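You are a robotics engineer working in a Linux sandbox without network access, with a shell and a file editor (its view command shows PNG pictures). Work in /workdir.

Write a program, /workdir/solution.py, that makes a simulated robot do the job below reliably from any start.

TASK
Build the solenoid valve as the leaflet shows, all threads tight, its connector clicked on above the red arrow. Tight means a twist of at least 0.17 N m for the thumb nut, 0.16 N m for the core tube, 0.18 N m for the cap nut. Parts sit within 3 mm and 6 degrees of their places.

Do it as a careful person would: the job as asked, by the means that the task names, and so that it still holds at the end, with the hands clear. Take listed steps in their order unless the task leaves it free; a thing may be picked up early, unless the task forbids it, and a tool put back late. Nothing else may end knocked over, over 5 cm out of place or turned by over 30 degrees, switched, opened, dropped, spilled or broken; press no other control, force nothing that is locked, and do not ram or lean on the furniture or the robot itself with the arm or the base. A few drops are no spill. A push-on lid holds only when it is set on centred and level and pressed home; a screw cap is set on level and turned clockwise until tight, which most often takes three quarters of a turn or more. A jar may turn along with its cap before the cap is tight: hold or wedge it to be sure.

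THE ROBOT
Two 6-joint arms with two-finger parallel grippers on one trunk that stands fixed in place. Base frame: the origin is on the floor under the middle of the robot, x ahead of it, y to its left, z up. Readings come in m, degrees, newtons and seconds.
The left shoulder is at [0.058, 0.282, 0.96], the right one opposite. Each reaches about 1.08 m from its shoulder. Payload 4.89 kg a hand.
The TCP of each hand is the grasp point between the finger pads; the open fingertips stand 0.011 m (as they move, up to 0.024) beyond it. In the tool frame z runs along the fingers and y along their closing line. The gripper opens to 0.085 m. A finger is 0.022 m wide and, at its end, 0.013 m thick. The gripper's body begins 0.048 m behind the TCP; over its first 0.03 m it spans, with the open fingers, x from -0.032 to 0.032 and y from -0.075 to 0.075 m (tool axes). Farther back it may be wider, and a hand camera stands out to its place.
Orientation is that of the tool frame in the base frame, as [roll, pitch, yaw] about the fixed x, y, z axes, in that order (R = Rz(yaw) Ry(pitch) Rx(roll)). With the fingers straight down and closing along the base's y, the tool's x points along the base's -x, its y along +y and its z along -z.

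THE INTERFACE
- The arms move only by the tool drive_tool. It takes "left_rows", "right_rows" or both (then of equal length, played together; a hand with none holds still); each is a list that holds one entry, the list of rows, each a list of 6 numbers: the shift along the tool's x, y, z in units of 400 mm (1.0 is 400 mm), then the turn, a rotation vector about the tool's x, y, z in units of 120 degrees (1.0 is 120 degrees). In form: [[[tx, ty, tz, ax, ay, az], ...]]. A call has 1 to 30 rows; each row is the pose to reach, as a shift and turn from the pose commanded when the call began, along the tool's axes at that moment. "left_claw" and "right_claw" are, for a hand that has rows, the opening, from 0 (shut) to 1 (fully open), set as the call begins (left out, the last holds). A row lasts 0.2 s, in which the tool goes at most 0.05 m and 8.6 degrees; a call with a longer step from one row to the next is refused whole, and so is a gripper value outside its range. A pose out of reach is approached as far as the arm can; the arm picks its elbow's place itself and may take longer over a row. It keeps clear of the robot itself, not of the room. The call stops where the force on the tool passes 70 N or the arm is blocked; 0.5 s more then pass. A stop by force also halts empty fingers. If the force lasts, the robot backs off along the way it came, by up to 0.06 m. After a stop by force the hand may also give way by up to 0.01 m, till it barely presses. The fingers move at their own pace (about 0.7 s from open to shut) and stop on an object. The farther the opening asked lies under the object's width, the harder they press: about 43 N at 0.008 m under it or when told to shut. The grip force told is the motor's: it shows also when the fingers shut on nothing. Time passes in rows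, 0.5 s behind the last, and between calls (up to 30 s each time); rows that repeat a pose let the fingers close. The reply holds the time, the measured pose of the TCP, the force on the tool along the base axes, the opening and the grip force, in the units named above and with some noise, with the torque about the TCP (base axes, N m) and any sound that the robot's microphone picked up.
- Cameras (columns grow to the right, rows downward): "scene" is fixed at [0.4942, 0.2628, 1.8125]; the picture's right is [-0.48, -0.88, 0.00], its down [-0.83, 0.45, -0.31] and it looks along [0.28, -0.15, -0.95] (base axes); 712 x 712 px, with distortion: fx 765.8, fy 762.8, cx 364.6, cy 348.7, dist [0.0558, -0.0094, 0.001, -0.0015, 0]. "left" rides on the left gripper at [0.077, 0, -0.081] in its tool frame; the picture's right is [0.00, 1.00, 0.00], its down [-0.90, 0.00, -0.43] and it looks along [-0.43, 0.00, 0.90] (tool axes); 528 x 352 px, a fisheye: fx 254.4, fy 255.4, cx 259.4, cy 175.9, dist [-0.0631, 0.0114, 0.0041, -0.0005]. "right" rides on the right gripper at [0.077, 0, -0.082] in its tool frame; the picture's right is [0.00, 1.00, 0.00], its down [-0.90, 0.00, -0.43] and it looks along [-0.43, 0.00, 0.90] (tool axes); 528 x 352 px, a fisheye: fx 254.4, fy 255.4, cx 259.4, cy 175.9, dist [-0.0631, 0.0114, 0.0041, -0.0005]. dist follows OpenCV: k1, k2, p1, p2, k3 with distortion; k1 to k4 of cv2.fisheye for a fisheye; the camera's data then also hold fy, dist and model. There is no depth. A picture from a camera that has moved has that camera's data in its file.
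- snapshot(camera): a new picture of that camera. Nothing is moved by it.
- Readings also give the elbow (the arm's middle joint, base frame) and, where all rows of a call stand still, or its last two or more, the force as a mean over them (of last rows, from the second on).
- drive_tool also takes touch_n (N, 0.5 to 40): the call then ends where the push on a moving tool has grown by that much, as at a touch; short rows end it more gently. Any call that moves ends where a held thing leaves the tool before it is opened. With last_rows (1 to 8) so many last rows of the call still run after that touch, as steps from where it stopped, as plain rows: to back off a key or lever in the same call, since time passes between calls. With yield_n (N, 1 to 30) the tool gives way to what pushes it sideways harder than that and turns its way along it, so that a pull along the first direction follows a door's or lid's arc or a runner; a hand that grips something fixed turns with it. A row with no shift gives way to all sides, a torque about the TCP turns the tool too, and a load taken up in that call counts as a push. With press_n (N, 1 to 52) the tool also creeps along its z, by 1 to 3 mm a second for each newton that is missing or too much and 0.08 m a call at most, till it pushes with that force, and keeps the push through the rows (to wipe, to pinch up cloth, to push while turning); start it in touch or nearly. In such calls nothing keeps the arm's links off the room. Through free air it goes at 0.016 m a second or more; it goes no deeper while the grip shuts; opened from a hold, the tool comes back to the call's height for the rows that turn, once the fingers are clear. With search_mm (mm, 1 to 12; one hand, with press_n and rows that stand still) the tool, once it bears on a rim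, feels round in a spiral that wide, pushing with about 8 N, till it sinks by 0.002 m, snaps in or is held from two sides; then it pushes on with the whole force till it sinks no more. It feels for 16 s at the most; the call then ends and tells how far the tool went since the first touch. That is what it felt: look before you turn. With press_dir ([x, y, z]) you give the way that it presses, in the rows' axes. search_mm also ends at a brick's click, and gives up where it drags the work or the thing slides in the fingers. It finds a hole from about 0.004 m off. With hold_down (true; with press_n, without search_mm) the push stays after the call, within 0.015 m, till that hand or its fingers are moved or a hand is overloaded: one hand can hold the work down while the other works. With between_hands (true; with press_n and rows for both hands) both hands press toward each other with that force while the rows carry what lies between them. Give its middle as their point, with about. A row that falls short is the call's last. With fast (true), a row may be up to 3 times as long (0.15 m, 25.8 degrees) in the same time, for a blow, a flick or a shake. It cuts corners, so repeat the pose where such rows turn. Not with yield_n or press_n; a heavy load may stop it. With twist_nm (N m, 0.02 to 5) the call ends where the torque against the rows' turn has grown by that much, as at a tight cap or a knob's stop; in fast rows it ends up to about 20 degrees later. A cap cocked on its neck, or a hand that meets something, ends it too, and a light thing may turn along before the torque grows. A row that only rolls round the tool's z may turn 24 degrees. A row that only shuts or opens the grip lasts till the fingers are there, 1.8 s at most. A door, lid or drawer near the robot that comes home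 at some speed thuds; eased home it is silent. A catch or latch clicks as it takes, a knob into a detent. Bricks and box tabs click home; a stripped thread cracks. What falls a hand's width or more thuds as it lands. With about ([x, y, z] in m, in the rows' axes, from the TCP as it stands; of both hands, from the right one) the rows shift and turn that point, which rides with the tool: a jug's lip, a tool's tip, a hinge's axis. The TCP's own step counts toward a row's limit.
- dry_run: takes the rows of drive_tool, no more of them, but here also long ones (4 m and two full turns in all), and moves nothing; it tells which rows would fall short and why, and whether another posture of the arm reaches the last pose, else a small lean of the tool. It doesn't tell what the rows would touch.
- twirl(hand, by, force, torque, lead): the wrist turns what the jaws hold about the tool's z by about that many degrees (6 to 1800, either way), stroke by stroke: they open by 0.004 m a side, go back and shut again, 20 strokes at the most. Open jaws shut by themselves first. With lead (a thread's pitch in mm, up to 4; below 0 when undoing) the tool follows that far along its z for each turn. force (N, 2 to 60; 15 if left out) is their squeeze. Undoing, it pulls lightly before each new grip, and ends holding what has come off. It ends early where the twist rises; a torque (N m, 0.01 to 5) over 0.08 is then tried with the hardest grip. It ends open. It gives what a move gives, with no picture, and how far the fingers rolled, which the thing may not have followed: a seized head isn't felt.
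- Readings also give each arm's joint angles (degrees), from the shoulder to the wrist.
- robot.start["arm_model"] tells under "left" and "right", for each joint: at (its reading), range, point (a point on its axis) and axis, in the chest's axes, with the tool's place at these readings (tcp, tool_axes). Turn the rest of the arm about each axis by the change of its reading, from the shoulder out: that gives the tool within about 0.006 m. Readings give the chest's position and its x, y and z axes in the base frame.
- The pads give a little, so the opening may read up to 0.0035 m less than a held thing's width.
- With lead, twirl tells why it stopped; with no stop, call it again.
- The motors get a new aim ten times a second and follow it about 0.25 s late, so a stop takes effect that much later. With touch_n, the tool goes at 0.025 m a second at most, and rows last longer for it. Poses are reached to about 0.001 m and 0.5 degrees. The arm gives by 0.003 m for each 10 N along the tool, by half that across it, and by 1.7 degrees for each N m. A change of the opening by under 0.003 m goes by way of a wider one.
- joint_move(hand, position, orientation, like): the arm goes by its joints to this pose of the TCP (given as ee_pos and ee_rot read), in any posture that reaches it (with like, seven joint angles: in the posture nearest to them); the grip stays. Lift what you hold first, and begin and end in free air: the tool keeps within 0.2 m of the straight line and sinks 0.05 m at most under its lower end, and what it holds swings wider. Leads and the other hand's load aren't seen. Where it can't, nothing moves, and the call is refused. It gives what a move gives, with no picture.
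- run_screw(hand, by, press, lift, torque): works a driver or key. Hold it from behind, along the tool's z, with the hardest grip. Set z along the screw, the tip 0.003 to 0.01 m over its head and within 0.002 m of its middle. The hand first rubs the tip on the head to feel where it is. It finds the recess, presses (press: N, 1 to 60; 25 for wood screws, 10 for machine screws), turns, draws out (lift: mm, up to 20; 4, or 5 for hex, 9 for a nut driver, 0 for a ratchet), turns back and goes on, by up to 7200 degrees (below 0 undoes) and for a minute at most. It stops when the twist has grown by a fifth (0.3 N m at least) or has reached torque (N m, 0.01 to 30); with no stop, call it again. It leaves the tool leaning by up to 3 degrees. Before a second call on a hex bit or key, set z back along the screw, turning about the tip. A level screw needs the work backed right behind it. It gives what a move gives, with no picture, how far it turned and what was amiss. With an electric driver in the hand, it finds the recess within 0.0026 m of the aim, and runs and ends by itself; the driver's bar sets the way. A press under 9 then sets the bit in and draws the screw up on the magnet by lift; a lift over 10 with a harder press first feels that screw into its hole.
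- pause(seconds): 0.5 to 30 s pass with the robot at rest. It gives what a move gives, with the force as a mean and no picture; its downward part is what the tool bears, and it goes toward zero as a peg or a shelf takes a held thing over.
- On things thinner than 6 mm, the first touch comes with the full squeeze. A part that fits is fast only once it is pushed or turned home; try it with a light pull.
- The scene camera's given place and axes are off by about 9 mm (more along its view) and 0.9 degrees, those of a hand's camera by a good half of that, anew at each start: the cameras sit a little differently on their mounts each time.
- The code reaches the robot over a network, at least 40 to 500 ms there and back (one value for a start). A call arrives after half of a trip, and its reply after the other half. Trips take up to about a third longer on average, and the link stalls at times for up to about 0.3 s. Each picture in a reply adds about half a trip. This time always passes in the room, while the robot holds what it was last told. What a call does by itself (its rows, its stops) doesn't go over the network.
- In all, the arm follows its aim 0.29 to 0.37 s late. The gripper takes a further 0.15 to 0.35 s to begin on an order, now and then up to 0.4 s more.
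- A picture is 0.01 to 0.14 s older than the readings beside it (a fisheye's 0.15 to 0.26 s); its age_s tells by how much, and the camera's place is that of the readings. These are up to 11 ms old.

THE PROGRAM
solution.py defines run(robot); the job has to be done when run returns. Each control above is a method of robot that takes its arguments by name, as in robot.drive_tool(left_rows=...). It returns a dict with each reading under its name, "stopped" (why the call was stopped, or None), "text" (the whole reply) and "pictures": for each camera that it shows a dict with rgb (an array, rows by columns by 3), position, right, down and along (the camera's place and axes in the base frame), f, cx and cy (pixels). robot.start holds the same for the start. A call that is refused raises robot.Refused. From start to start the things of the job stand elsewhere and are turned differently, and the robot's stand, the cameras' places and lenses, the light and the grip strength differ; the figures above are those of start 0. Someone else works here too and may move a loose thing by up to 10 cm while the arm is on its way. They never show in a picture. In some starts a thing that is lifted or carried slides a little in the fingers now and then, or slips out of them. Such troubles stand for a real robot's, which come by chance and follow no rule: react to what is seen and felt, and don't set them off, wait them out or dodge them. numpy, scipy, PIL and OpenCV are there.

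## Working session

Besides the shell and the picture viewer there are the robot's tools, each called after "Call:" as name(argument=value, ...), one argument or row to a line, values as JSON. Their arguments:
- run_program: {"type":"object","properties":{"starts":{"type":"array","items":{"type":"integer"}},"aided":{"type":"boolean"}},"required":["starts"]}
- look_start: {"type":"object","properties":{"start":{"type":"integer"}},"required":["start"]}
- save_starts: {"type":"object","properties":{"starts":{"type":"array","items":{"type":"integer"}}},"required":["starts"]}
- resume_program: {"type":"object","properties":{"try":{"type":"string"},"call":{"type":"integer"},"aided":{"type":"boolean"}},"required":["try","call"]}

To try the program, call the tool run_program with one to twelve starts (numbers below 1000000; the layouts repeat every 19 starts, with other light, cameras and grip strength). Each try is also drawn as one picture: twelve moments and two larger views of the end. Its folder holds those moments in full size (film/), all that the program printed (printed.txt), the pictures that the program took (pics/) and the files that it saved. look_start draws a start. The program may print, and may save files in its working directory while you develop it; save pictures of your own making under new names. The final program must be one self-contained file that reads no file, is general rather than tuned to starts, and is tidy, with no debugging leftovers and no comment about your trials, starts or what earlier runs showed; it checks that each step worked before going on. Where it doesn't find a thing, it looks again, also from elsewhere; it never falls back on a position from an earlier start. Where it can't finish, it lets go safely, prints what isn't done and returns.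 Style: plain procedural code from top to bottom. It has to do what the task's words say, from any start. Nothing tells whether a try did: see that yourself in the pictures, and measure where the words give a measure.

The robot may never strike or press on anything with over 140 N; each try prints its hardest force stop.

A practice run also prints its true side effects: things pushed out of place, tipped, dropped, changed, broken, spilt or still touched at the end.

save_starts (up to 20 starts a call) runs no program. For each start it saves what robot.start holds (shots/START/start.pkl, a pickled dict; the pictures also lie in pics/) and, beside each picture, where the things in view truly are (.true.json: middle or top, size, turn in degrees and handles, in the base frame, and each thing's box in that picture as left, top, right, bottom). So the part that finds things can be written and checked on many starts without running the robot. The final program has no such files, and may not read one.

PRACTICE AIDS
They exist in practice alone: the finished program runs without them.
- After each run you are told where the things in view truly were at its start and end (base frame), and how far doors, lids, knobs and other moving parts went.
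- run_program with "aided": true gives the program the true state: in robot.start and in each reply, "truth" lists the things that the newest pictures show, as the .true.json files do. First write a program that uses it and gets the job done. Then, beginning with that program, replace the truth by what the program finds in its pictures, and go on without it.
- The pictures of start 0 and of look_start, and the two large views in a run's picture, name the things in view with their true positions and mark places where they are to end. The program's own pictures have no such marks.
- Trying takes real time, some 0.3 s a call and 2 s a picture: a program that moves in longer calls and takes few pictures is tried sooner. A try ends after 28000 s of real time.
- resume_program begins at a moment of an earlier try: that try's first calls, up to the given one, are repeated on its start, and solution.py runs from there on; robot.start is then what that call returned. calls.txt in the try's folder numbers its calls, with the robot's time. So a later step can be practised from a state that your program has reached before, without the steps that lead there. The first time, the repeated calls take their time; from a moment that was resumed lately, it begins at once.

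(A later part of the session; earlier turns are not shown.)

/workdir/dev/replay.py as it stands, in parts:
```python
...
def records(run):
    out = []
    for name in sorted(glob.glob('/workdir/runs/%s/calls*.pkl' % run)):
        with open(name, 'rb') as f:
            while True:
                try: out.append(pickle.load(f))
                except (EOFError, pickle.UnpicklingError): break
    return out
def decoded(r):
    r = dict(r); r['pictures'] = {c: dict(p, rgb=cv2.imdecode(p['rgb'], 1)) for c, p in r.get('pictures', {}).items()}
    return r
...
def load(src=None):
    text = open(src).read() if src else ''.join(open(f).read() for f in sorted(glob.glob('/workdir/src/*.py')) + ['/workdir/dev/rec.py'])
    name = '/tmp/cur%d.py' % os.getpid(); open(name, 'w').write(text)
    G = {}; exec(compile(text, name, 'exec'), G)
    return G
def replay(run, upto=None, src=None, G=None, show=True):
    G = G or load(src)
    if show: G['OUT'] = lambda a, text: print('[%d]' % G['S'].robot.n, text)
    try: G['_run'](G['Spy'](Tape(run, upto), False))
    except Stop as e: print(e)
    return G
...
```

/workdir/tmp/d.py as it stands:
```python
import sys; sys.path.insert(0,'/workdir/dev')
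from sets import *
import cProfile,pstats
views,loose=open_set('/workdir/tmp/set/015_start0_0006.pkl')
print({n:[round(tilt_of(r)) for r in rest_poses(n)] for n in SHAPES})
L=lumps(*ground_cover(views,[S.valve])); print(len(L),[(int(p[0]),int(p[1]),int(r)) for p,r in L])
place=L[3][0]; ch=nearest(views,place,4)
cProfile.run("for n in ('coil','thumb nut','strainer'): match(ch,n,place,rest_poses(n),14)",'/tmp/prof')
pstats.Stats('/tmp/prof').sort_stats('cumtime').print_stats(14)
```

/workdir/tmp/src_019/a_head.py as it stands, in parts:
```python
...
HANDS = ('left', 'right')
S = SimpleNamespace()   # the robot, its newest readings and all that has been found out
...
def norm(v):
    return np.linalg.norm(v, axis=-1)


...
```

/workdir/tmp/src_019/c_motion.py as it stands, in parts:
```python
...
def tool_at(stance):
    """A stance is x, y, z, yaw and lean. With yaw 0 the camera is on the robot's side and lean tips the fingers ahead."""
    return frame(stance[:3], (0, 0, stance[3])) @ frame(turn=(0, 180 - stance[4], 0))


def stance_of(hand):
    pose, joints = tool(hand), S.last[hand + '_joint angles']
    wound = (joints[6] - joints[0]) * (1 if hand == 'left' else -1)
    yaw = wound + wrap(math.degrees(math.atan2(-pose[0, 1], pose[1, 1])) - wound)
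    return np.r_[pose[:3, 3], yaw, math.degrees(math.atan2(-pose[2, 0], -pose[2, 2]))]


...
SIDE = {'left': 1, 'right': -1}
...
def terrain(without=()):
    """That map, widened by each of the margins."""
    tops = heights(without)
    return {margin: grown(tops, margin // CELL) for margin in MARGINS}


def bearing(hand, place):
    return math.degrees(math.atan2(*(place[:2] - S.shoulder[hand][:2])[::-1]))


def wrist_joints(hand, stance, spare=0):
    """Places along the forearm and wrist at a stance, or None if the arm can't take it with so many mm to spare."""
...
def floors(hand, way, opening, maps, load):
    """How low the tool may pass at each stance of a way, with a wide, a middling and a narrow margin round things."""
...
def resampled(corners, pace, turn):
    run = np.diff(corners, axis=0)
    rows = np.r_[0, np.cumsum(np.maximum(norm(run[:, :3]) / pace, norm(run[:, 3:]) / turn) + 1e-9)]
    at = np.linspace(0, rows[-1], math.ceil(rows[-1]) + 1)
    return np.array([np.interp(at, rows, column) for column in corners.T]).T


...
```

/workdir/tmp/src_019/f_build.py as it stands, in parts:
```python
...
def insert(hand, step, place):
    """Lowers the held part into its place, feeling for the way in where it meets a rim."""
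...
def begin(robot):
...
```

```bash
cd /workdir; cat dev/ed.py dev/mk.sh dev/rec.py dev/notes.sh dev/lg.sh; echo ------; cat dev/state.py dev/surv.py dev/mkset.py dev/sets.py dev/rec_test.py; ls runs; ls runs/019_start49 | head -30; df -h /workdir | tail -1
```

```text
def sub(f, a, b, n=1):
    f = f if '/' in f else __import__('glob').glob('/workdir/src/%s*' % f)[0]
    s = open(f).read(); assert s.count(a) >= 1, (f, a)
    assert n == 0 or s.count(a) == 1, ('ambiguous', a)
    open(f, 'w').write(s.replace(a, b))
def fn(f, name, text):
    """Replaces a whole top-level function."""
    import re
    f = __import__('glob').glob('/workdir/src/%s*' % f)[0]
    s = open(f).read(); m = re.search(r'^def %s\(.*?(?=^\S|\Z)' % name, s[s.index('def %s(' % name):].replace('def', 'def', 1), re.S | re.M) 
    i = s.index('\ndef %s(' % name) + 1
    m = re.search(r'\n\n\n(?=\S)', s[i:]); j = i + m.start() if m else len(s.rstrip('\n'))
    new = text.strip('\n')
    open(f, 'w').write(s[:i] + new + s[j:] if new else s[:i].rstrip('\n') + s[j:])
#!/bin/bash
cd /workdir; cat src/*.py dev/rec.py "$@" > solution.py; python3 -m py_compile solution.py && wc -l solution.py; rm -rf __pycache__


# ---- development recorder
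import pickle as _pickle, time as _time, traceback as _tb
np.set_printoptions(precision=2, suppress=True, linewidth=200)
OUT = None
class Spy:
    def __init__(self, robot, live=True):
        self.r = robot; self.start = robot.start; self.Refused = robot.Refused; self.n = 0; self.truth = robot.start.get('truth'); self.live = live
        self.cpu = _time.process_time(); self.log = open('log.txt' if live else '/workdir/tmp/replay.txt', 'w', buffering=1)
        self.keep('start', {}, robot.start)
    def keep(self, name, kw, r):
        if self.live:
            r = dict(r)
            r['pictures'] = {c: dict(p, rgb=cv2.imencode('.png', p['rgb'])[1]) for c, p in (r.get('pictures') or {}).items()}
            with open('calls%02d.pkl' % (self.n // 300), 'ab') as f: _pickle.dump((name, kw, r), f)
    def __getattr__(self, name):
        def call(**kw):
            self.n += 1
            if self.n > 3000 or S.last['t'] > 5200: raise SystemExit('budget')
            cpu = _time.process_time() - self.cpu
            kw = PROVOKE(self, name, kw)
            try:
                r = getattr(self.r, name)(**kw)
            except self.Refused as e:
                self.keep(name, kw, {'refused': str(e)}); print(self.n, name, 'REFUSED', e, file=self.log)
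                raise
            self.keep(name, kw, r)
            self.cpu = _time.process_time()
            if name == 'snapshot':
                self.truth = r.get('truth')
                print(self.n, S.last['t'], 'snap', kw['camera'][0], 'cpu %.1f' % cpu if cpu > 1 else '', file=self.log)
            else:
                hs = [h for h in HANDS if h + '_rows' in kw or kw.get('hand') == h] or HANDS
                for h in hs:
                    extra = [l for l in r['text'].split('\n') if not l.startswith(('t:', 'left_', 'right_', 'chest', 'left joints', 'right joints'))]
                    rows = kw.get(h + '_rows')
                    print(self.n, r['t'], name[:5], h[0], {k: (round(v, 3) if isinstance(v, float) else v) for k, v in kw.items() if 'rows' not in k and k != 'hand'} or '', '' if rows is None else '%d %s' % (len(rows[0]), np.round(np.array(rows[0][-1]) * ([400] * 3 + [120] * 3), 1)),
                          '->', np.round(np.array(r[h + '_ee_pos']) * 1000, 1), r[h + '_ee_rot'], 'F', r.get(h + '_mean force') or r[h + '_contact_force'], 'T', r[h + '_wrist_torque'], 'g', round(r[h + '_finger_gap'] * 1000, 1), r[h + '_finger_force'], ' | '.join(extra), 'cpu %.1f' % cpu if cpu > 1 else '', file=self.log)
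            return r
        return call
def PROVOKE(spy, name, kw): return kw
def _true(name, place):
    name = {'bonnet': 'valve bonnet', 'coil': 'valve coil'}.get(name, name)
    out = []
    for t in S.robot.truth or ():
        if t['name'] == name:
            off = {'connector': 5.5, 'valve coil': 13.5}.get(name, 0)
            p = apply(frame(np.r_[np.array(t['centre'][:2]) * 1000, t['foot_top_z'][0] * 1000], (0, 0, t['yaw'])), np.array([0, off, 0.]))
            out.append((apart(p, place), '<true %s yaw %.0f tilt %.0f>' % (np.round(p, 0), t['yaw'], t['tilt'])))
    return min(out)[1] if out else ''
def note(*a):
    extra = ''
    if a[0] in ('seen', 'found'): extra = _true(a[1], a[3 if a[0] == 'seen' else 2])
    elif a[0] in ('calibrated', 'sighted'): extra = _true('valve body', a[2])
    elif a[0] in ('inspected', 'hold'): extra = _true(a[1], place_of(STEPS[S.done], S.valve.pose)[:3, 3])
    text = ' '.join(str(round(float(x), 2)) if isinstance(x, (float, np.floating)) else str(x) for x in a)
    print('# [%d %.0fs]' % (S.robot.n, S.last['t']), text, extra, file=S.robot.log)
    if OUT: OUT(a, text + ' ' + extra)
_run = run
def run(robot):
    try:
        _run(Spy(robot))
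    except BaseException:
        _tb.print_exc(file=S.robot.log); print(_tb.format_exc()[-700:])
    print('# rss', __import__('resource').getrusage(0).ru_maxrss // 1024, 'cpu %.0f' % _time.process_time(), file=S.robot.log)
#!/bin/bash
# notes.sh run [pattern to keep] [width]
grep '^#' runs/$1/log.txt | sed 's/np.float64(\([^)]*\))/\1/g; s/  */ /g; s/^# //; s/\[ /[/g; s/ \]/]/g' | grep -E "${2:-.}" | cut -c1-${3:-170}
#!/bin/bash
# lg.sh run from to
awk -v a=$2 -v b=$3 '{if ($1!="#") n=$1; if (n>=a && n<=b) print}' runs/$1/log.txt | sed "s/stopped: the force on the tool changed by as much as wa.*/TOUCH/; s/'left_claw'/c/; s/'right_claw'/c/; s/  */ /g; s/ T \[[^]]*\]//; s/drive //" | cut -c1-${4:-200}
------
import sys; sys.path.insert(0,'/workdir/dev')
from tools import *
def note(*a): print('   ',*a)
def restore(f):
    D=pickle.load(open(f,'rb')); things=[new_thing(*t) for t in D.pop('things')]
    vars(S).update(D); S.things=things; S.valve=[t for t in things if t.name=='valve body'][0]; S.held=dict.fromkeys(HANDS)
def dump(G,f):
    S=G['S']; pickle.dump({k:v for k,v in vars(S).items() if k not in('robot','things','valve','held')}|{'things':[(t.name,t.pose,t.extra) for t in S.things]},open(f,'wb'))
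"""Pulls the sweeps out of recorded tries."""
import sys; sys.path.insert(0,'/workdir/dev')
from tools import *
import replay, re
def note(*a): pass
def snaps(run):
    R = replay.records(run); out = {}; last = R[0][2]
    for i, (n, k, r) in enumerate(R):
        if n == 'snapshot':
            h = k['camera']; S.last = last
            out[i] = dict(r['pictures'][h], cam=h, tool=tool(h), gap=gap(h), truth=r.get('truth'), n=i)
        elif 't' in r: last = r
    return out
def view(p):
    p = dict(p); p['rgb'] = cv2.imdecode(p['rgb'], 1); return V(p)
def notes(run, word):
    return [(int(m.group(1)), m.group(2)) for m in (re.match(r'# \[(\d+) \d+s\] (.*)', l) for l in open('/workdir/runs/%s/log.txt' % run)) if m and m.group(2).startswith(word)]
def bird(views):
    ground = np.float32(GROUND + (0, 0, S.table)); tot = np.zeros(GROUND.shape[:2] + (3,)); w = 1e-6
    for v in views:
        uv, ok = in_sight(v, ground); ray = camera(v)[:3, 3] - ground; k = ok * (ray[..., 2] / norm(ray)) ** 12
        tot += sample(v.rgb, uv) * k[..., None]; w = w + k
    return np.uint8(tot / w[..., None])[..., ::-1]
"""Caches each sweep of these tries with mounts and truth, in tmp/set/."""
import sys; sys.path.insert(0,'/workdir/dev')
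from surv import *
os.makedirs('/workdir/tmp/set', exist_ok=True)
for run in sys.argv[1:]:
    P=snaps(run); S.wall=float(notes(run,'wall')[-1][1].split()[1])-55; S.table=740
    T=json.load(open('/workdir/shots/%d/pics/000_scene.true.json'%(int(run.split('start')[1])%19)))['things']
    for n,t in notes(run,'calibrated'):
        h=t.split()[1]; S.mount[h]=np.eye(4)
        seat_camera([view(P[k]) for k in sorted(k for k in P if k<=n)[-8:]],truth_pose(T[0]))
    ks=sorted(P); high=[k for k in ks]
    i=0
    while i+14<=len(ks):
        seq=[P[k] for k in ks[i:i+14]]
        if [p['cam'] for p in seq]==['left']*7+['right']*7 and all(p['tool'][2,3]>870 for p in seq) and np.ptp([p['tool'][1,3] for p in seq[:7]])>350 and np.ptp([p['tool'][1,3] for p in seq[7:]])>250:
            truth=[]
            for p in seq[::-1]:
                for t in p['truth']:
                    if nm(t) in SHAPES and not any(u['name']==t['name'] and (t['name']!='thumb nut' or math.dist(u['centre'],t['centre'])<0.02) for u in truth): truth.append(t)
            pickle.dump(dict(run=run,pics=seq,mount=dict(S.mount),wall=S.wall,truth=truth),open('/workdir/tmp/set/%s_%04d.pkl'%(run,ks[i]),'wb')); i+=14
        else: i+=1
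import sys; sys.path.insert(0,'/workdir/dev')
from surv import *
def open_set(f):
    D=pickle.load(open(f,'rb')); S.mount=D['mount']; S.wall=D['wall']; S.table=740; S.tried=[]
    views=[view(p) for p in D['pics']]
    body=[t for t in D['truth'] if t['name']=='valve body'][0]; S.valve=new_thing('valve body',truth_pose(body))
    loose=[t for t in D['truth'] if t['foot_top_z'][0]<0.745 and t is not body]
    names=[nm(t) for t in loose]; done=0
    while done<13 and names.count(STEPS[done].name)<[s.name for s in STEPS[done:]].count(STEPS[done].name): done+=1
    S.done=done
    for step in STEPS[:done]:
        S.valve.extra += tuple((x + step.x, y + step.y, hx, hy, corner, z0 + step.seat, z1 + step.seat, sign) for x, y, hx, hy, corner, z0, z1, sign in SHAPES[step.name] if sign > 0 or z1 > 25)
    return views,loose
"""Recognition on cached sweeps."""
import sys; sys.path.insert(0,'/workdir/dev')
from sets import *
import tools
seen=[]
def note(*a): seen.append(a)
tools.note=note
def patch_at(views,place):
    found = []
    for view in views:
        uv, sighted = in_sight(view, place + (0, 0, 4))
        column, row = np.int32(uv + 0.5)
        if sighted and view.patches[row, column]:
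            mask = np.uint8(view.patches == view.patches[row, column])
            found.append((math.sqrt(mask.sum()) * norm(camera(view)[:3, 3] - place) / view.focal[0], colour_of(view, mask)))
    return min(found, key=lambda f: f[0], default=(0, np.zeros(3)))
for f in sys.argv[1:]:
    views,loose=open_set(f); t0=time.process_time(); seen.clear(); true_valve=S.valve.pose
    things=[]; wanted=[s.name for s in STEPS[S.done:]]
    recognise(views,things,['valve body'],0.25); t1=time.process_time()
    if not things: print(f[-18:-4],'NO VALVE'); continue
    recognise(views,things,wanted,0.35); t2=time.process_time()
    recognise(views,things,wanted,0.16); t3=time.process_time()
    out=['valve %.2f'%(seen[0][2])]
    for th,a in zip(things[1:],seen[1:]):
        d,tl=min([(apart(th.pose[:3,3],truth_pose(t)[:3,3]),t['tilt']) for t in loose if nm(t)==th.name] or [(999,0)])
        if d>4 or a[2]<0.22 or tl>5: out.append('%s %.2f off %.0f t%d'%(th.name,a[2],d,tl))
    L=lumps(*ground_cover(views,things))
    for name in wanted:
        ts=[t for t in loose if nm(t)==name and all(apart(th.pose[:3,3],truth_pose(t)[:3,3])>5 or th.name!=name for th in things)]
        if not ts: out.append('MISSING %s (no truth)'%name); continue
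        t=ts[0]; p=np.array(t['centre'])*1000
        place,radius=min(L,key=lambda l:apart(l[0],p)); size,col=patch_at(nearest(views,place,4),place)
        out.append('MISSING %s t%d lump off %.0f r %.0f size %.0f col %.2f; lumps %d small %d could %d'%(name,t['tilt'],apart(place,p),radius,size,colour_fit(name,col),len(L),sum(patch_at(nearest(views,q,4),q)[0]<60 for q,r in L),sum(bool(could_be(nearest(views,q,4),q,{name})) for q,r in L)))
    print(f[-16:-4],'done',S.done,'cpu %.0f'%(t3-t0),'; '.join(out),flush=True)
002_start6
003_start0
004_start0
005_start0
006_start0
007_start0
008_start0
009_start0
010_start4
011_start23
011_start4
012_start0
012_start1
012_start3
012_start4
013_start0
013_start13
013_start16
013_start2
014_start0
014_start13
014_start16
014_start2
015_start0
015_start13
015_start16
015_start2
016_start20
016_start21
016_start22
016_start24
016_start27
016_start29
016_start30
016_start31
016_start32
016_start34
016_start35
016_start36
017_start20
018_start20
018_start29
018_start30
018_start35
018_start36
018_start38
018_start42
018_start44
018_start45
019_start40
019_start43
019_start49
019_start50
019_start53
019_start57
019_start61
019_start63
019_start64
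calls.txt
calls00.pkl
calls01.pkl
film
film.png
log.txt
pics
printed.txt
solution.py
/dev/vda        252G  3.3G   78G   5% /
```

```bash
cd /workdir; cat dev/replay.py dev/tools.py dev/mkex.py dev/ex.py tmp/x1.py dev/pics.py dev/peek2.py; ls tmp/set | head -50; ls tmp | wc -l
```

```text
"""replay(run, upto=None, src=None): runs the code against a recorded try; returns its globals."""
import sys, glob, os, pickle, time, cv2, numpy as np
class Stop(BaseException): pass
def records(run):
    out = []
    for name in sorted(glob.glob('/workdir/runs/%s/calls*.pkl' % run)):
        with open(name, 'rb') as f:
            while True:
                try: out.append(pickle.load(f))
                except (EOFError, pickle.UnpicklingError): break
    return out
def decoded(r):
    r = dict(r); r['pictures'] = {c: dict(p, rgb=cv2.imdecode(p['rgb'], 1)) for c, p in r.get('pictures', {}).items()}
    return r
class Tape:
    class Refused(Exception): pass
    def __init__(self, run, upto):
        self.recs = records(run); self.start = decoded(self.recs[0][2]); self.i = 0; self.upto = upto or 10 ** 9; self.warned = 0
    def __getattr__(self, name):
        def call(**kw):
            self.i += 1
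            if self.i >= len(self.recs) or self.i > self.upto: raise Stop('end of tape at %d' % self.i)
            n, k, r = self.recs[self.i]
            if n != name or set(k) != set(kw): raise Stop('diverged at %d: %s %s vs %s %s' % (self.i, name, list(kw), n, list(k)))
            for key in k:
                if 'rows' in key and abs(np.array(k[key][0][-1]) - kw[key][0][-1]).max() > 0.02 and self.warned < 3:
                    self.warned += 1; print('rows differ at', self.i)
            if 'refused' in r: raise self.Refused(r['refused'])
            return decoded(r)
        return call
def load(src=None):
    text = open(src).read() if src else ''.join(open(f).read() for f in sorted(glob.glob('/workdir/src/*.py')) + ['/workdir/dev/rec.py'])
    name = '/tmp/cur%d.py' % os.getpid(); open(name, 'w').write(text)
    G = {}; exec(compile(text, name, 'exec'), G)
    return G
def replay(run, upto=None, src=None, G=None, show=True):
    G = G or load(src)
    if show: G['OUT'] = lambda a, text: print('[%d]' % G['S'].robot.n, text)
    try: G['_run'](G['Spy'](Tape(run, upto), False))
    except Stop as e: print(e)
    return G
if __name__ == '__main__':
    replay(sys.argv[1], int(sys.argv[2]) if len(sys.argv) > 2 else None)
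import sys, glob, json, os, pickle, time
sys.path.insert(0, '/workdir/dev')
from load import *
def source(*names):
    return ''.join(open(f).read() for f in sorted(glob.glob('/workdir/src/*.py')) if not names or os.path.basename(f)[0] in names)
exec(compile(source(), 'sol', 'exec'), globals())
np.set_printoptions(precision=2, suppress=True, linewidth=200)
NOM = np.eye(4); NOM[:3, :3] = np.array([[0, 1, 0], [-.9022, 0, -.4313], [-.4313, 0, .9022]]).T; NOM[:3, 3] = [77.2, 0, -81.5]
S.mount = {h: np.eye(4) for h in HANDS}; S.table = 740; S.wall = -600
def V(pic):
    tool = pic.get('tool')
    if tool is None:
        G = np.eye(4); G[:3, :3] = np.array([pic['right'], pic['down'], pic['along']]).T; G[:3, 3] = np.array(pic['position']) * 1000; tool = G @ inv(NOM)
    v = make_view(pic['cam'], pic, tool, pic.get('gap', 85))
    v.pic = pic
    return v
def draw(v, shape, pose, centre=(0, 0, 0), half=30, n=300, cover=(), text=None):
    T = inv(camera(v)); c = apply(T @ pose, np.array(centre, float)); d = c / norm(c)
    r = np.cross([0, 1, 0], d); r /= norm(r); dn = np.cross(d, r); r, dn = -r, -dn
    g = np.linspace(-half, half, n)
    im = sample(v.rgb, pixels(v, c + g[None, :, None] * r + g[:, None, None] * dn), cv2.INTER_CUBIC).clip(0, 255)
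    im = (255 * (im / 255) ** 0.7).astype(np.uint8)[..., ::-1].copy()
    if shape:
        Q = apply(T, model_edges(v, shape, pose, 1.8, cover)[0])
        Q = Q * (norm(c) / (Q @ d))[:, None] - c
        for a, b in zip(Q @ r, Q @ dn): cv2.circle(im, (int(((a + half) / 2 / half * (n - 1)) * 16), int(((b + half) / 2 / half * (n - 1)) * 16)), 12, (0, 0, 255), -1, cv2.LINE_AA, 4)
    if text: cv2.putText(im, text, (2, 12), 0, 0.42, (0, 255, 255), 1, cv2.LINE_AA)
    return im
def sheet(ims, cols, path='/workdir/tmp/a.png'):
    ims = list(ims)
    while len(ims) % cols: ims.append(ims[0] * 0)
    cv2.imwrite(path, np.vstack([np.hstack(ims[i:i + cols]) for i in range(0, len(ims), cols)]))
def views_of(run):
    out = []
    with open(glob.glob('/workdir/runs/%s*/views.pkl' % run)[0], 'rb') as f:
        while True:
            try: p = pickle.load(f)
            except EOFError: return out
            p['rgb'] = cv2.imdecode(p['rgb'], 1); out.append(p)
def nm(t): return t['name'].replace('valve bonnet', 'bonnet').replace('valve coil', 'coil')
def truth_pose(t):
    a = t['yaw']; off = {'connector': 5.5, 'valve coil': 13.5}.get(t['name'], 0)
    return frame(np.r_[np.array(t['centre'][:2]) * 1000, 740], (0, 0, a)) @ frame((0, off, 0))
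"""Caches the close looks of these tries in tmp/ex/."""
import sys; sys.path.insert(0,'/workdir/dev')
from surv import *
os.makedirs('/workdir/tmp/ex', exist_ok=True)
for run in sys.argv[1:]:
    P=snaps(run); wall=float(notes(run,'wall')[-1][1].split()[1])-55; S.wall=wall; S.table=740; level={}
    cal=notes(run,'calibrated')
    for n,t in cal:
        h=t.split()[1]; m=re.findall(r'\[([^\]]*)\]',t); p=[float(x) for x in m[0].split()]; yaw=float(t.split(']')[1].split()[0])
        S.mount[h]=np.eye(4); level[h]=seat_camera([view(P[k]) for k in sorted(k for k in P if k<=n)[-8:]],frame(p,(0,0,yaw)))[2,3]
    last=0
    for n,t in notes(run,'examined'):
        name=re.match(r'examined ([a-z ]+) ',t).group(1); ks=sorted(k for k in P if k<=n)
        if n not in P: continue
        truth=[]
        for k in ks[::-1][:40]:
            for t in P[k]['truth']:
                if nm(t) in SHAPES and not any(u['name']==t['name'] and (t['name']!='thumb nut' or math.dist(u['centre'],t['centre'])<0.02) for u in truth): truth.append(t)
        pickle.dump(dict(run=run,name=name,pics=[P[k] for k in ks[-2:]],mount=dict(S.mount),level=level,wall=wall,truth=truth),open('/workdir/tmp/ex/%s_%04d.pkl'%(run,n),'wb'))
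import sys; sys.path.insert(0,'/workdir/dev')
from surv import *
def open_ex(f):
    D=pickle.load(open(f,'rb')); S.mount=D['mount']; S.wall=D['wall']; S.table=740; S.tried=[]; S.level=D['level']
    views=[view(p) for p in D['pics']]; tcp=views[1].tool[:3,3]
    mine=[t for t in D['truth'] if nm(t)==D['name']]
    if not mine: return None
    t=min(mine,key=lambda t:apart(np.array(t['centre'])*1000,tcp))
    if apart(np.array(t['centre'])*1000,tcp)>45: return None
    others=[new_thing(nm(u),frame((0,0,u['foot_top_z'][0]*1000-740))@truth_pose(u)) for u in D['truth'] if u is not t and u['tilt']<10]
    S.valve=new_thing('valve body',np.eye(4)); set_aside(views,others)
    return D['name'],views,np.r_[np.array(t['centre'][:2])*1000,S.level[views[0].hand]],t
def parts(views,name,shape,pose):
    fills,colours=[],[]
    for view in views:
        mask = np.uint8(silhouette(view, shape, pose) > view.known); labels = view.patches[mask > 0]
        if labels.any():
            left, top, width, height = cv2.boundingRect(mask)
            crop = np.s_[max(top - 20, 0):top + height + 20, max(left - 20, 0):left + width + 20]
            beyond = np.isin(view.patches[crop], labels[labels > 0]) > grown(mask[crop], 3)
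            fills.append((labels > 0).sum() / (len(labels) + beyond.sum())); colours.append(colour_of(view, mask))
    return 'sup %s fill %s col %.2f'%(np.array([support([v],shape,pose) for v in views]),np.array(fills),colour_fit(name,np.mean(colours,0)) if colours else 0)
def show(v,shape,pose,text,half=30,n=185):
    c=cloud(shape,3).mean(0); a=draw(v,shape,pose,c,half,n,text=text); plain=draw(v,None,pose,c,half,n)
    w=SimpleNamespace(**vars(v)); w.rgb=np.float32(np.dstack([v.known*160,(v.patches>0)*200,v.mat*120]))
    return [plain,a,draw(w,shape,pose,c,half,n)]
import sys; sys.path.insert(0,'/workdir/dev')
from ex import *
import surv, tools
ims=[]; t0=time.time()
last=[None]
def nt(*a): last[0]=a
identify.__globals__['note']=nt
for i,f in enumerate(sorted(glob.glob('/workdir/tmp/ex/*.pkl'))):
    D=pickle.load(open(f,'rb'))
    lying=[t for t in D['truth'] if nm(t)==D['name'] and t['tilt']>10]
    if not lying and i%3: continue
    r=open_ex(f)
    if not r: continue
    name,views,place,t=r
    S.sweeps=2; S.done=[s.name for s in STEPS].index(name) if name!='valve body' else 0
    t1=time.time(); pose=identify(views,name,place,12)
    a=last[0]
    print(os.path.basename(f)[:-4],name,'tilt',round(t['tilt']),'->',None if pose is None else (round(tilt_of(pose)), np.round(middle_of(new_thing(name,pose))[:2]-place[:2],1)),'w %.0f sup %.2f col %.2f'%a[2:5],np.round(a[5]),'%.1fs'%(time.time()-t1),flush=True)
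    if pose is not None and t['tilt']>10: ims+=show(views[0],SHAPES[name],pose,os.path.basename(f)[9:-4],n=150)[:2]+show(views[1],SHAPES[name],pose,name,n=150)[:2]
sheet(ims,12)
"""pics.py run:n,n ... : whole snapshots"""
import sys; sys.path.insert(0,'/workdir/dev')
from surv import *
ims=[]
for a in sys.argv[1:]:
    run,ns=a.split(':'); P=snaps(run)
    for k in ns.split(','):
        k=min(P,key=lambda i:abs(i-int(k))); im=cv2.imdecode(P[k]['rgb'],1)[...,::-1].copy(); im=np.uint8(255*(im/255)**0.8)
        cv2.putText(im,'%s %d'%(run[-2:],k),(3,15),0,0.5,(0,255,255),1); ims.append(im)
sheet(ims,min(3,len(ims)))
"""peek2.py run:name:n,n ...: crops round the true place of a part"""
import sys; sys.path.insert(0,'/workdir/dev')
from surv import *
import functools
SN=functools.lru_cache(None)(snaps)
def mounts(run):
    import re
    for n,t in notes(run,'calibrated'):
        m=re.findall(r'\[([^\]]*)\]',t); S.mount[t.split()[1]]=frame([float(x) for x in m[1].split()])
def crop(run,name,k,half=28,n=250):
    P=SN(run); p=P[k]; v=view(p); mounts(run)
    ts=[t for t in p['truth'] if nm(t)==name]
    if not ts: return np.zeros((n,n,3),np.uint8)
    t=min(ts,key=lambda t:apart(np.array(t['centre'])*1000,v.tool[:3,3]))
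    return draw(v,None,frame(np.array(t['centre'])*1000),(0,0,0),half,n,text='%s %d t%.0f'%(run[-2:],k,t['tilt']))
if __name__=='__main__':
    ims=[]
    for a in sys.argv[1:]:
        run,name,ns=a.split(':'); ims+=[crop(run,name,int(k)) for k in ns.split(',')]
    sheet(ims,min(6,len(ims)))
015_start0_0006.pkl
015_start0_0247.pkl
015_start0_0305.pkl
015_start0_0398.pkl
015_start0_0480.pkl
015_start0_0525.pkl
015_start0_0570.pkl
015_start0_0616.pkl
015_start13_0006.pkl
015_start13_0036.pkl
015_start13_0101.pkl
015_start13_0203.pkl
015_start13_0234.pkl
015_start16_0006.pkl
015_start16_0070.pkl
015_start16_0105.pkl
015_start16_0154.pkl
015_start16_0184.pkl
015_start16_0215.pkl
015_start16_0245.pkl
015_start16_0275.pkl
015_start16_0306.pkl
015_start16_0336.pkl
015_start2_0006.pkl
015_start2_0124.pkl
015_start2_0155.pkl
015_start2_0185.pkl
015_start2_0216.pkl
018_start30_0006.pkl
018_start30_0140.pkl
018_start30_0183.pkl
018_start30_0419.pkl
018_start30_0465.pkl
018_start30_0511.pkl
018_start36_0006.pkl
018_start36_0239.pkl
018_start36_0308.pkl
018_start36_0392.pkl
018_start36_0588.pkl
018_start36_0623.pkl
018_start38_0006.pkl
018_start38_0111.pkl
018_start38_0166.pkl
018_start38_0201.pkl
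018_start38_0236.pkl
018_start42_0006.pkl
018_start42_0115.pkl
018_start42_0151.pkl
018_start42_0186.pkl
018_start42_0276.pkl
46
```

```bash
cd /workdir; for r in 49 50 53 64; do echo == $r; dev/notes.sh 019_start$r 'TROUBLE|searched|calibrated|wall' 150 | head -24; done; (OMP_NUM_THREADS=1 python3 dev/mkset.py 019_start49 019_start53 019_start64 019_start50 > tmp/mkset.log 2>&1 &)
```

```text
== 49
[3 6s] wall -653.5 0.55 0.12 
[50 124s] calibrated left [780.29 -50.65 739.09] -96.9 [4.96 -0.14 -3.45] [0.66 0.71 0.71 0.73 0.71 0.75 0.74 0.69] <true [780. -51. 740.] yaw -97 til
[67 168s] calibrated right [779.67 -51.43 738.9] -97.05 [-0.25 -8.83 -0.05] [0.68 0.71 0.67 0.74 0.66 0.64 0.7 0.69] <true [780. -51. 740.] yaw -97 ti
[271 986s] TROUBLE plunger the plunger has not been seen 
[308 1104s] searched plunger [1105.77 366.96 740.] 15.42 True 
[308 1104s] TROUBLE plunger no way to take hold of the plunger 
[340 1208s] TROUBLE plunger no free way for the right hand 
[340 1208s] TROUBLE plunger no free way for the right hand 
[340 1208s] TROUBLE plunger no free way for the right hand 
[340 1208s] TROUBLE plunger no free way for the right hand 
== 50
[1 3s] TROUBLE strainer no free way for the right hand 
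[1 3s] TROUBLE strainer no free way for the right hand 
[1 3s] TROUBLE strainer no free way for the right hand 
[1 3s] TROUBLE strainer no free way for the right hand 
[1 3s] TROUBLE strainer no free way for the right hand 
[1 3s] TROUBLE strainer no free way for the right hand 
== 53
[3 5s] wall -593.5 0.65 0.15 
[50 114s] calibrated left [871.33 -93.62 738.96] -175.99 [-2.22 -1.2 5.2] [0.7 0.71 0.73 0.72 0.73 0.66 0.75 0.73] <true [870. -94. 740.] yaw -176 til
[67 156s] calibrated right [870.05 -94.09 740.35] -176.28 [1.29 -1.95 -8.54] [0.76 0.74 0.73 0.7 0.74 0.72 0.71 0.72] <true [870. -94. 740.] yaw -176 
[74 207s] searched strainer [659.29 568.5 740.] 26.85 False 
[81 228s] searched strainer [704.43 -169.64 740.] 23.81 True 
[103 283s] TROUBLE strainer the fingers met something at the strainer 
[140 391s] searched strainer [702.97 -169.12 740.] 32.3 True 
[160 454s] TROUBLE strainer the fingers met something at the strainer 
[197 564s] searched strainer [684.53 -123.04 740.] 46.22 False 
[198 572s] TROUBLE strainer no free way for the left hand 
[228 663s] TROUBLE strainer no free way for the left hand 
[264 769s] searched strainer [637.53 14.02 740.] 38.56 False 
[270 787s] searched strainer [845.97 608.62 740.] 28.33 False 
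[276 804s] searched strainer [873.08 608.85 740.] 22.81 False 
[283 826s] searched strainer [702.85 -169.3 740.] 21.72 True 
[300 879s] TROUBLE strainer the strainer is not where it seemed to be 
[337 993s] searched strainer [683.87 -122.99 740.] 44.25 False 
[338 1002s] TROUBLE strainer no free way for the left hand 
== 64
[3 6s] wall -610.0 0.68 0.22 
[50 123s] calibrated left [760.63 -135.66 739.39] -59.09 [1.05 3.46 1.02] [0.7 0.69 0.68 0.74 0.68 0.71 0.74 0.71] <true [761. -136. 740.] yaw -59 til
[67 168s] calibrated right [761.6 -136.34 740.78] -58.85 [1.01 1.67 9.27] [0.78 0.73 0.76 0.74 0.7 0.76 0.75 0.8] <true [761. -136. 740.] yaw -59 tilt
[121 314s] TROUBLE large spring the large spring is not where it seemed to be 
[157 430s] searched large spring [655.09 -168.62 740.] 59.36 True 
[177 499s] TROUBLE large spring the fingers met something at the large spring 
[548 1829s] TROUBLE cap nut the cap nut is not in the fingers 
[585 1946s] searched cap nut [607.4 -500.82 740.] 34.17 True 
[585 1946s] TROUBLE cap nut no way to take hold of the cap nut 
[623 2075s] searched cap nut [603.31 651.3 740.] 33.35 False 
[630 2098s] searched cap nut [656.31 -168.36 740.] 28.88 True 
[649 2156s] TROUBLE cap nut the fingers met something at the cap nut 
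[686 2269s] searched cap nut [655.73 -169.99 740.] 27.55 True 
[699 2315s] TROUBLE cap nut the cap nut is not gripped as meant 
[737 2433s] searched cap nut [604.74 -543.9 740.] 22.1 True 
[737 2433s] TROUBLE cap nut no way to take hold of the cap nut 
[775 2557s] searched cap nut [607.98 649.74 740.] 47.59 False 
[776 2563s] TROUBLE cap nut no free way for the right hand 
```

```bash
cd /workdir; cat > tmp/d1.py <<'E'
import sys; sys.path.insert(0,'/workdir/dev')
import replay, numpy as np
R=replay.records('019_start50')
G=replay.load(); S=G['S']; globals().update({k:v for k,v in G.items() if not k.startswith('__')})
class Rb: start=replay.decoded(R[0][2])
begin(Rb)
for h in HANDS: print(h, stance_of(h), S.last[h+'_joint angles'], S.shoulder[h], wrist_joints(h,stance_of(h)) is not None)
st=stance_of('right'); hand='right'
axis = tool_at(st)[:3, 2]; wrist = st[:3] - 242 * axis; ray = wrist - S.shoulder[hand]
pan = bearing(hand, wrist) + SIDE[hand] * math.degrees(math.asin(min(1, 133 / norm(ray[:2]))))
print(pan, st[3]-pan)
print(len(R), R[1][0], R[1][1].keys())
import pickle,glob
for f in sorted(glob.glob('/workdir/shots/*/start.pkl'),key=lambda f:int(f.split('/')[-2])):
    Rb.start=pickle.load(open(f,'rb')); begin(Rb); print(f.split('/')[-2], *[(np.round(stance_of(h)), wrist_joints(h,stance_of(h)) is not None) for h in HANDS])
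E
python3 tmp/d1.py; dev/lg.sh 019_start50 0 3
```

```text
left [ 549.8  304.7 1062.5    0.    -0. ] [-2.2, 0.2, 0.0, 101.7, 101.9, 90.0, -2.2] [ 60. 420. 960.] True
right [ 297.3 -511.1 1014.3    0.    -0. ] [-52.9, -40.3, 0.0, 134.4, 94.1, 90.0, -52.9] [  60. -420.  960.] True
-52.551675211326184 52.551675211326184
3 drive_tool dict_keys(['left_rows', 'left_claw'])
0 (array([ 594.,  277., 1014.,    0.,   -0.]), True) (array([ 543., -138., 1097.,    0.,    0.]), True)
1 (array([ 642.,  345., 1010.,    0.,   -0.]), True) (array([ 521., -206., 1098.,    0.,   -0.]), True)
2 (array([ 543.,  245., 1051.,    0.,   -0.]), True) (array([ 686., -342., 1031.,    0.,   -0.]), True)
3 (array([ 522.,  203., 1048.,    0.,   -0.]), True) (array([ 533., -172., 1067.,   -0.,   -0.]), True)
4 (array([ 617.,  236., 1020.,    0.,   -0.]), True) (array([ 664., -240., 1055.,    0.,   -0.]), True)
5 (array([ 520.,  210., 1025.,    0.,   -0.]), True) (array([ 554., -262.,  996.,    0.,   -0.]), True)
6 (array([ 648.,  229., 1020.,    0.,   -0.]), True) (array([ 597., -249., 1027.,    0.,   -0.]), True)
7 (array([ 678.,  168., 1016.,    0.,   -0.]), True) (array([ 509., -326., 1012.,    0.,   -0.]), True)
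8 (array([ 538.,  158., 1026.,    0.,   -0.]), True) (array([ 541., -293., 1062.,    0.,   -0.]), True)
9 (array([ 549.,  113., 1096.,    0.,   -0.]), True) (array([ 570., -334., 1097.,    0.,   -0.]), True)
10 (array([ 523.,  202., 1034.,    0.,   -0.]), True) (array([ 560., -242., 1087.,    0.,   -0.]), True)
11 (array([ 521.,  208., 1097.,    0.,   -0.]), True) (array([ 600., -343., 1016.,    0.,   -0.]), True)
12 (array([ 512.,  229., 1064.,    0.,   -0.]), True) (array([ 539., -155., 1031.,    0.,   -0.]), True)
13 (array([ 524.,  198., 1054.,    0.,   -0.]), True) (array([ 658., -365., 1044.,   -0.,    0.]), True)
14 (array([ 605.,  154., 1048.,    0.,   -0.]), True) (array([ 603., -477., 1083.,    0.,   -0.]), True)
15 (array([ 573.,  224., 1012.,    0.,   -0.]), True) (array([ 537., -161.,  994.,    0.,   -0.]), True)
16 (array([515., 222., 999.,   0.,  -0.]), True) (array([ 492., -268., 1084.,    0.,   -0.]), True)
17 (array([ 584.,  209., 1024.,    0.,   -0.]), True) (array([ 512., -227., 1070.,   -0.,   -0.]), True)
18 (array([ 591.,  325., 1024.,    0.,   -0.]), True) (array([ 576., -200., 1026.,    0.,   -0.]), True)
1 2.8 l {c: 1.0} 9 [119.8 75.3 82.5 0. -0. -0. ] -> [430.5 379. 980.8] [180.0, 0.0, 180.0] F [-0.29, 0.22, -0.21] g 85.4 0.0 
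# [1 3s] TROUBLE strainer no free way for the right hand 
# [1 3s] TROUBLE strainer no free way for the right hand 
# [1 3s] TROUBLE strainer no free way for the right hand 
# [1 3s] TROUBLE strainer no free way for the right hand 
# [1 3s] TROUBLE strainer no free way for the right hand 
# [1 3s] TROUBLE strainer no free way for the right hand 
2 5.8 l {c: 1.0} 5 [ 0.5 1. 0.8 0. -0. -0. ] -> [429.8 379.7 979.8] [180.0, 0.0, 180.0] F [-0.03, 0.29, 0.08] g 85.4 0.0 
# rss 124 cpu 2
```

```bash
cd /workdir; cat > tmp/d1.py <<'E'
import sys; sys.path.insert(0,'/workdir/dev')
import replay, numpy as np
R=replay.records('019_start50')
G=replay.load(); S=G['S']; globals().update({k:v for k,v in G.items() if not k.startswith('__')})
class Rb: start=replay.decoded(R[0][2])
begin(Rb)
hand='right'; start=stance_of(hand); goal=np.array([740,-320,970,0,0.]); maps=terrain()
way=resampled(np.array([start,goal]),12,6)
print(floors(hand,way,85,maps,None)[:,:8])
for z in (870,900,950,1000,1050,1100): print(z,[wrist_joints(hand,np.r_[s[:2],z,s[3:]]) is not None for s in way[:8]])
E
python3 tmp/d1.py; dev/lg.sh 019_start49 336 345 | cut -c1-170; dev/lg.sh 019_start53 196 199| cut -c1-170;  dev/lg.sh 019_start53 226 229| cut -c1-170
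```

```text
[[inf inf inf inf inf inf inf inf]
 [inf inf inf inf inf inf inf inf]
 [inf inf inf inf inf inf inf inf]]
870 [False, False, False, False, False, False, False, False]
900 [False, False, False, False, False, False, False, True]
950 [False, True, True, True, True, True, True, True]
1000 [True, True, True, True, True, True, True, True]
1050 [True, True, True, True, True, True, True, True]
1100 [True, True, True, True, True, True, True, True]
336 1171.0 snap r 
337 1174.6 r {c: 1.0} 10 [169.4 -79.7 -0.5 -0. 0.1 0. ] -> [ 849.1 -421.5 917.9] [-180.0, -0.3, -115.0] F [-0.04, -0.62, 0.22] g 85.2 0.1 
338 1174.6 snap r 
# [338 1175s] seen valve body 0.64 [779.41 -50.69 740. ] 83 0 <true [780. -51. 740.] yaw -97 tilt 0>
# [338 1175s] seen coil ring 0.79 [ 753.87 -281.28 740. ] 0 0 <true [ 754. -281. 740.] yaw -55 tilt 0>
# [338 1175s] seen coil 0.63 [ 932.13 -144.72 740. ] -21 0 <true [ 932. -143. 740.] yaw -20 tilt 0>
# [338 1175s] seen core tube 0.5 [ 868.54 -238.48 740. ] 0 0 <true [ 868. -238. 740.] yaw 24 tilt 0>
# [338 1175s] seen connector 0.42 [ 984.28 -277.2 740. ] 59 0 <true [ 984. -275. 740.] yaw 59 tilt 0>
# [338 1175s] seen plunger 0.27 [1100.14 -254.53 740. ] 0 0 <true [1099. -252. 740.] yaw 130 tilt 0>
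# [338 1175s] seen small spring 0.25 [ 800.23 -271.69 740. ] 0 0 <true [ 800. -272. 740.] yaw -19 tilt 0>
339 1208.4 r {c: 1.0} 13 [-183.7 -11.5 -23.1 -0.2 -0.3 65. ] -> [ 939.2 -257.9 942.2] [179.9, 0.0, 179.9] F [0.0, 0.07, 0.93] g 85.2 0.0 cpu 47.4
340 1208.4 snap r 
# [340 1208s] TROUBLE plunger no free way for the right hand 
# [340 1208s] TROUBLE plunger no free way for the right hand 
# [340 1208s] TROUBLE plunger no free way for the right hand 
# [340 1208s] TROUBLE plunger no free way for the right hand 
341 1212.4 l {c: 1.0} 5 [-0.7 0.5 1.4 0.2 -0.1 0.2] -> [430.7 380. 981.1] [179.8, -0.1, 179.7] F [-0.17, -0.14, 0.14] g 84.8 0.1 cpu 1.7
# rss 339 cpu 250
196 564.0 r {c: 1.0} 28 [-40.9 0.1 0.6 -0.2 -0.2 179.8] -> [ 690.3 -143.2 814.9] [179.9, 0.3, -73.5] F [0.31, 0.13, 0.14] g 85.0 0.0 
197 564.0 snap r 
# [197 564s] examined strainer 2.2 0.21 0.92 [-23.19 -40.57 216.06 -75.72 -4.43 -34.09] 
# [197 564s] searched strainer [ 684.53 -123.04 740. ] 46.22 False 
198 571.7 r {c: 1.0} 19 [ 152.3 317.1 -165.3 0.3 0.1 106.5] -> [ 430.4 -380.3 979.5] [-179.9, 0.2, 180.0] F [-0.45, -0.04, -0.11] g 85.0 0.0 cpu 2.9
# [198 572s] TROUBLE strainer no free way for the left hand 
199 576.0 l {c: 1.0} 16 [-228.9 138.4 79.9 -0.4 0.4 -90.2] -> [659.7 520.4 899.5] [179.7, -0.1, -90.0] F [0.44, 0.32, 0.09] g 85.4 0.0 
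226 628.6 r {c: 1.0} 9 [154. 1.8 -0.3 0. -0. 0.2] -> [ 848.6 -408.5 899. ] [-179.9, 0.1, -90.3] F [0.0, -0.3, -0.45] g 85.0 0.1 
227 628.6 snap r 
# [227 629s] seen valve body 0.65 [859.24 -94.94 740. ] -176 0 <true [858. -95. 740.] yaw -176 tilt 0>
# [227 629s] seen diaphragm 0.87 [694.67 349.93 740. ] 0 0 <true [694. 350. 740.] yaw 15 tilt 0>
# [227 629s] seen coil 0.81 [741.51 9.4 740. ] -177 0 <true [741. 10. 740.] yaw -177 tilt 0>
# [227 629s] seen coil ring 0.79 [ 804.52 -281.03 740. ] 0 0 <true [ 805. -280. 740.] yaw 45 tilt 0>
# [227 629s] seen cap nut 0.66 [ 726.3 -367.79 740. ] 0 0 <true [ 726. -367. 740.] yaw 2 tilt 0>
# [227 629s] seen bonnet 0.66 [848.17 221.85 740. ] 99 0 <true [848. 221. 740.] yaw -81 tilt 0>
# [227 629s] seen plunger 0.59 [662.66 -26.51 740. ] 0 0 <true [663. -25. 740.] yaw 133 tilt 0>
# [227 629s] seen core tube 0.54 [ 911.2 -272.58 740. ] 0 0 <true [ 910. -273. 740.] yaw -20 tilt 0>
# [227 629s] seen small spring 0.44 [751.43 101.6 740. ] 0 0 <true [751. 101. 740.] yaw 138 tilt 0>
# [227 629s] seen thumb nut 0.4 [922.08 345.87 740. ] 0 0 <true [922. 345. 740.] yaw -76 tilt 0>
# [227 629s] seen large spring 0.4 [866.66 368.85 740. ] 0 0 <true [866. 368. 740.] yaw -115 tilt 0>
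# [227 629s] seen connector 0.32 [ 685.3 -124.2 740. ] -57 0 <true [ 686. -124. 740.] yaw -56 tilt 0>
# [227 629s] seen thumb nut 0.31 [941.02 100.21 740. ] 0 0 <true [940. 99. 740.] yaw -121 tilt 0>
228 662.8 r {c: 1.0} 16 [-26.4 418.6 -81.7 -0. 0.2 89.7] -> [ 429.4 -381.3 979.4] [179.9, 0.2, -179.9] F [-0.93, -0.07, 0.03] g 85.0 0.0 cpu 64.7
# [228 663s] TROUBLE strainer no free way for the left hand 
229 666.7 l {c: 1.0} 14 [-229.6 211.9 98.4 -0.3 0.1 -55.1] -> [659.9 590.6 879.9] [-180.0, 0.1, -125.1] F [0.66, 0.12, 0.01] g 85.4 0.1 
```

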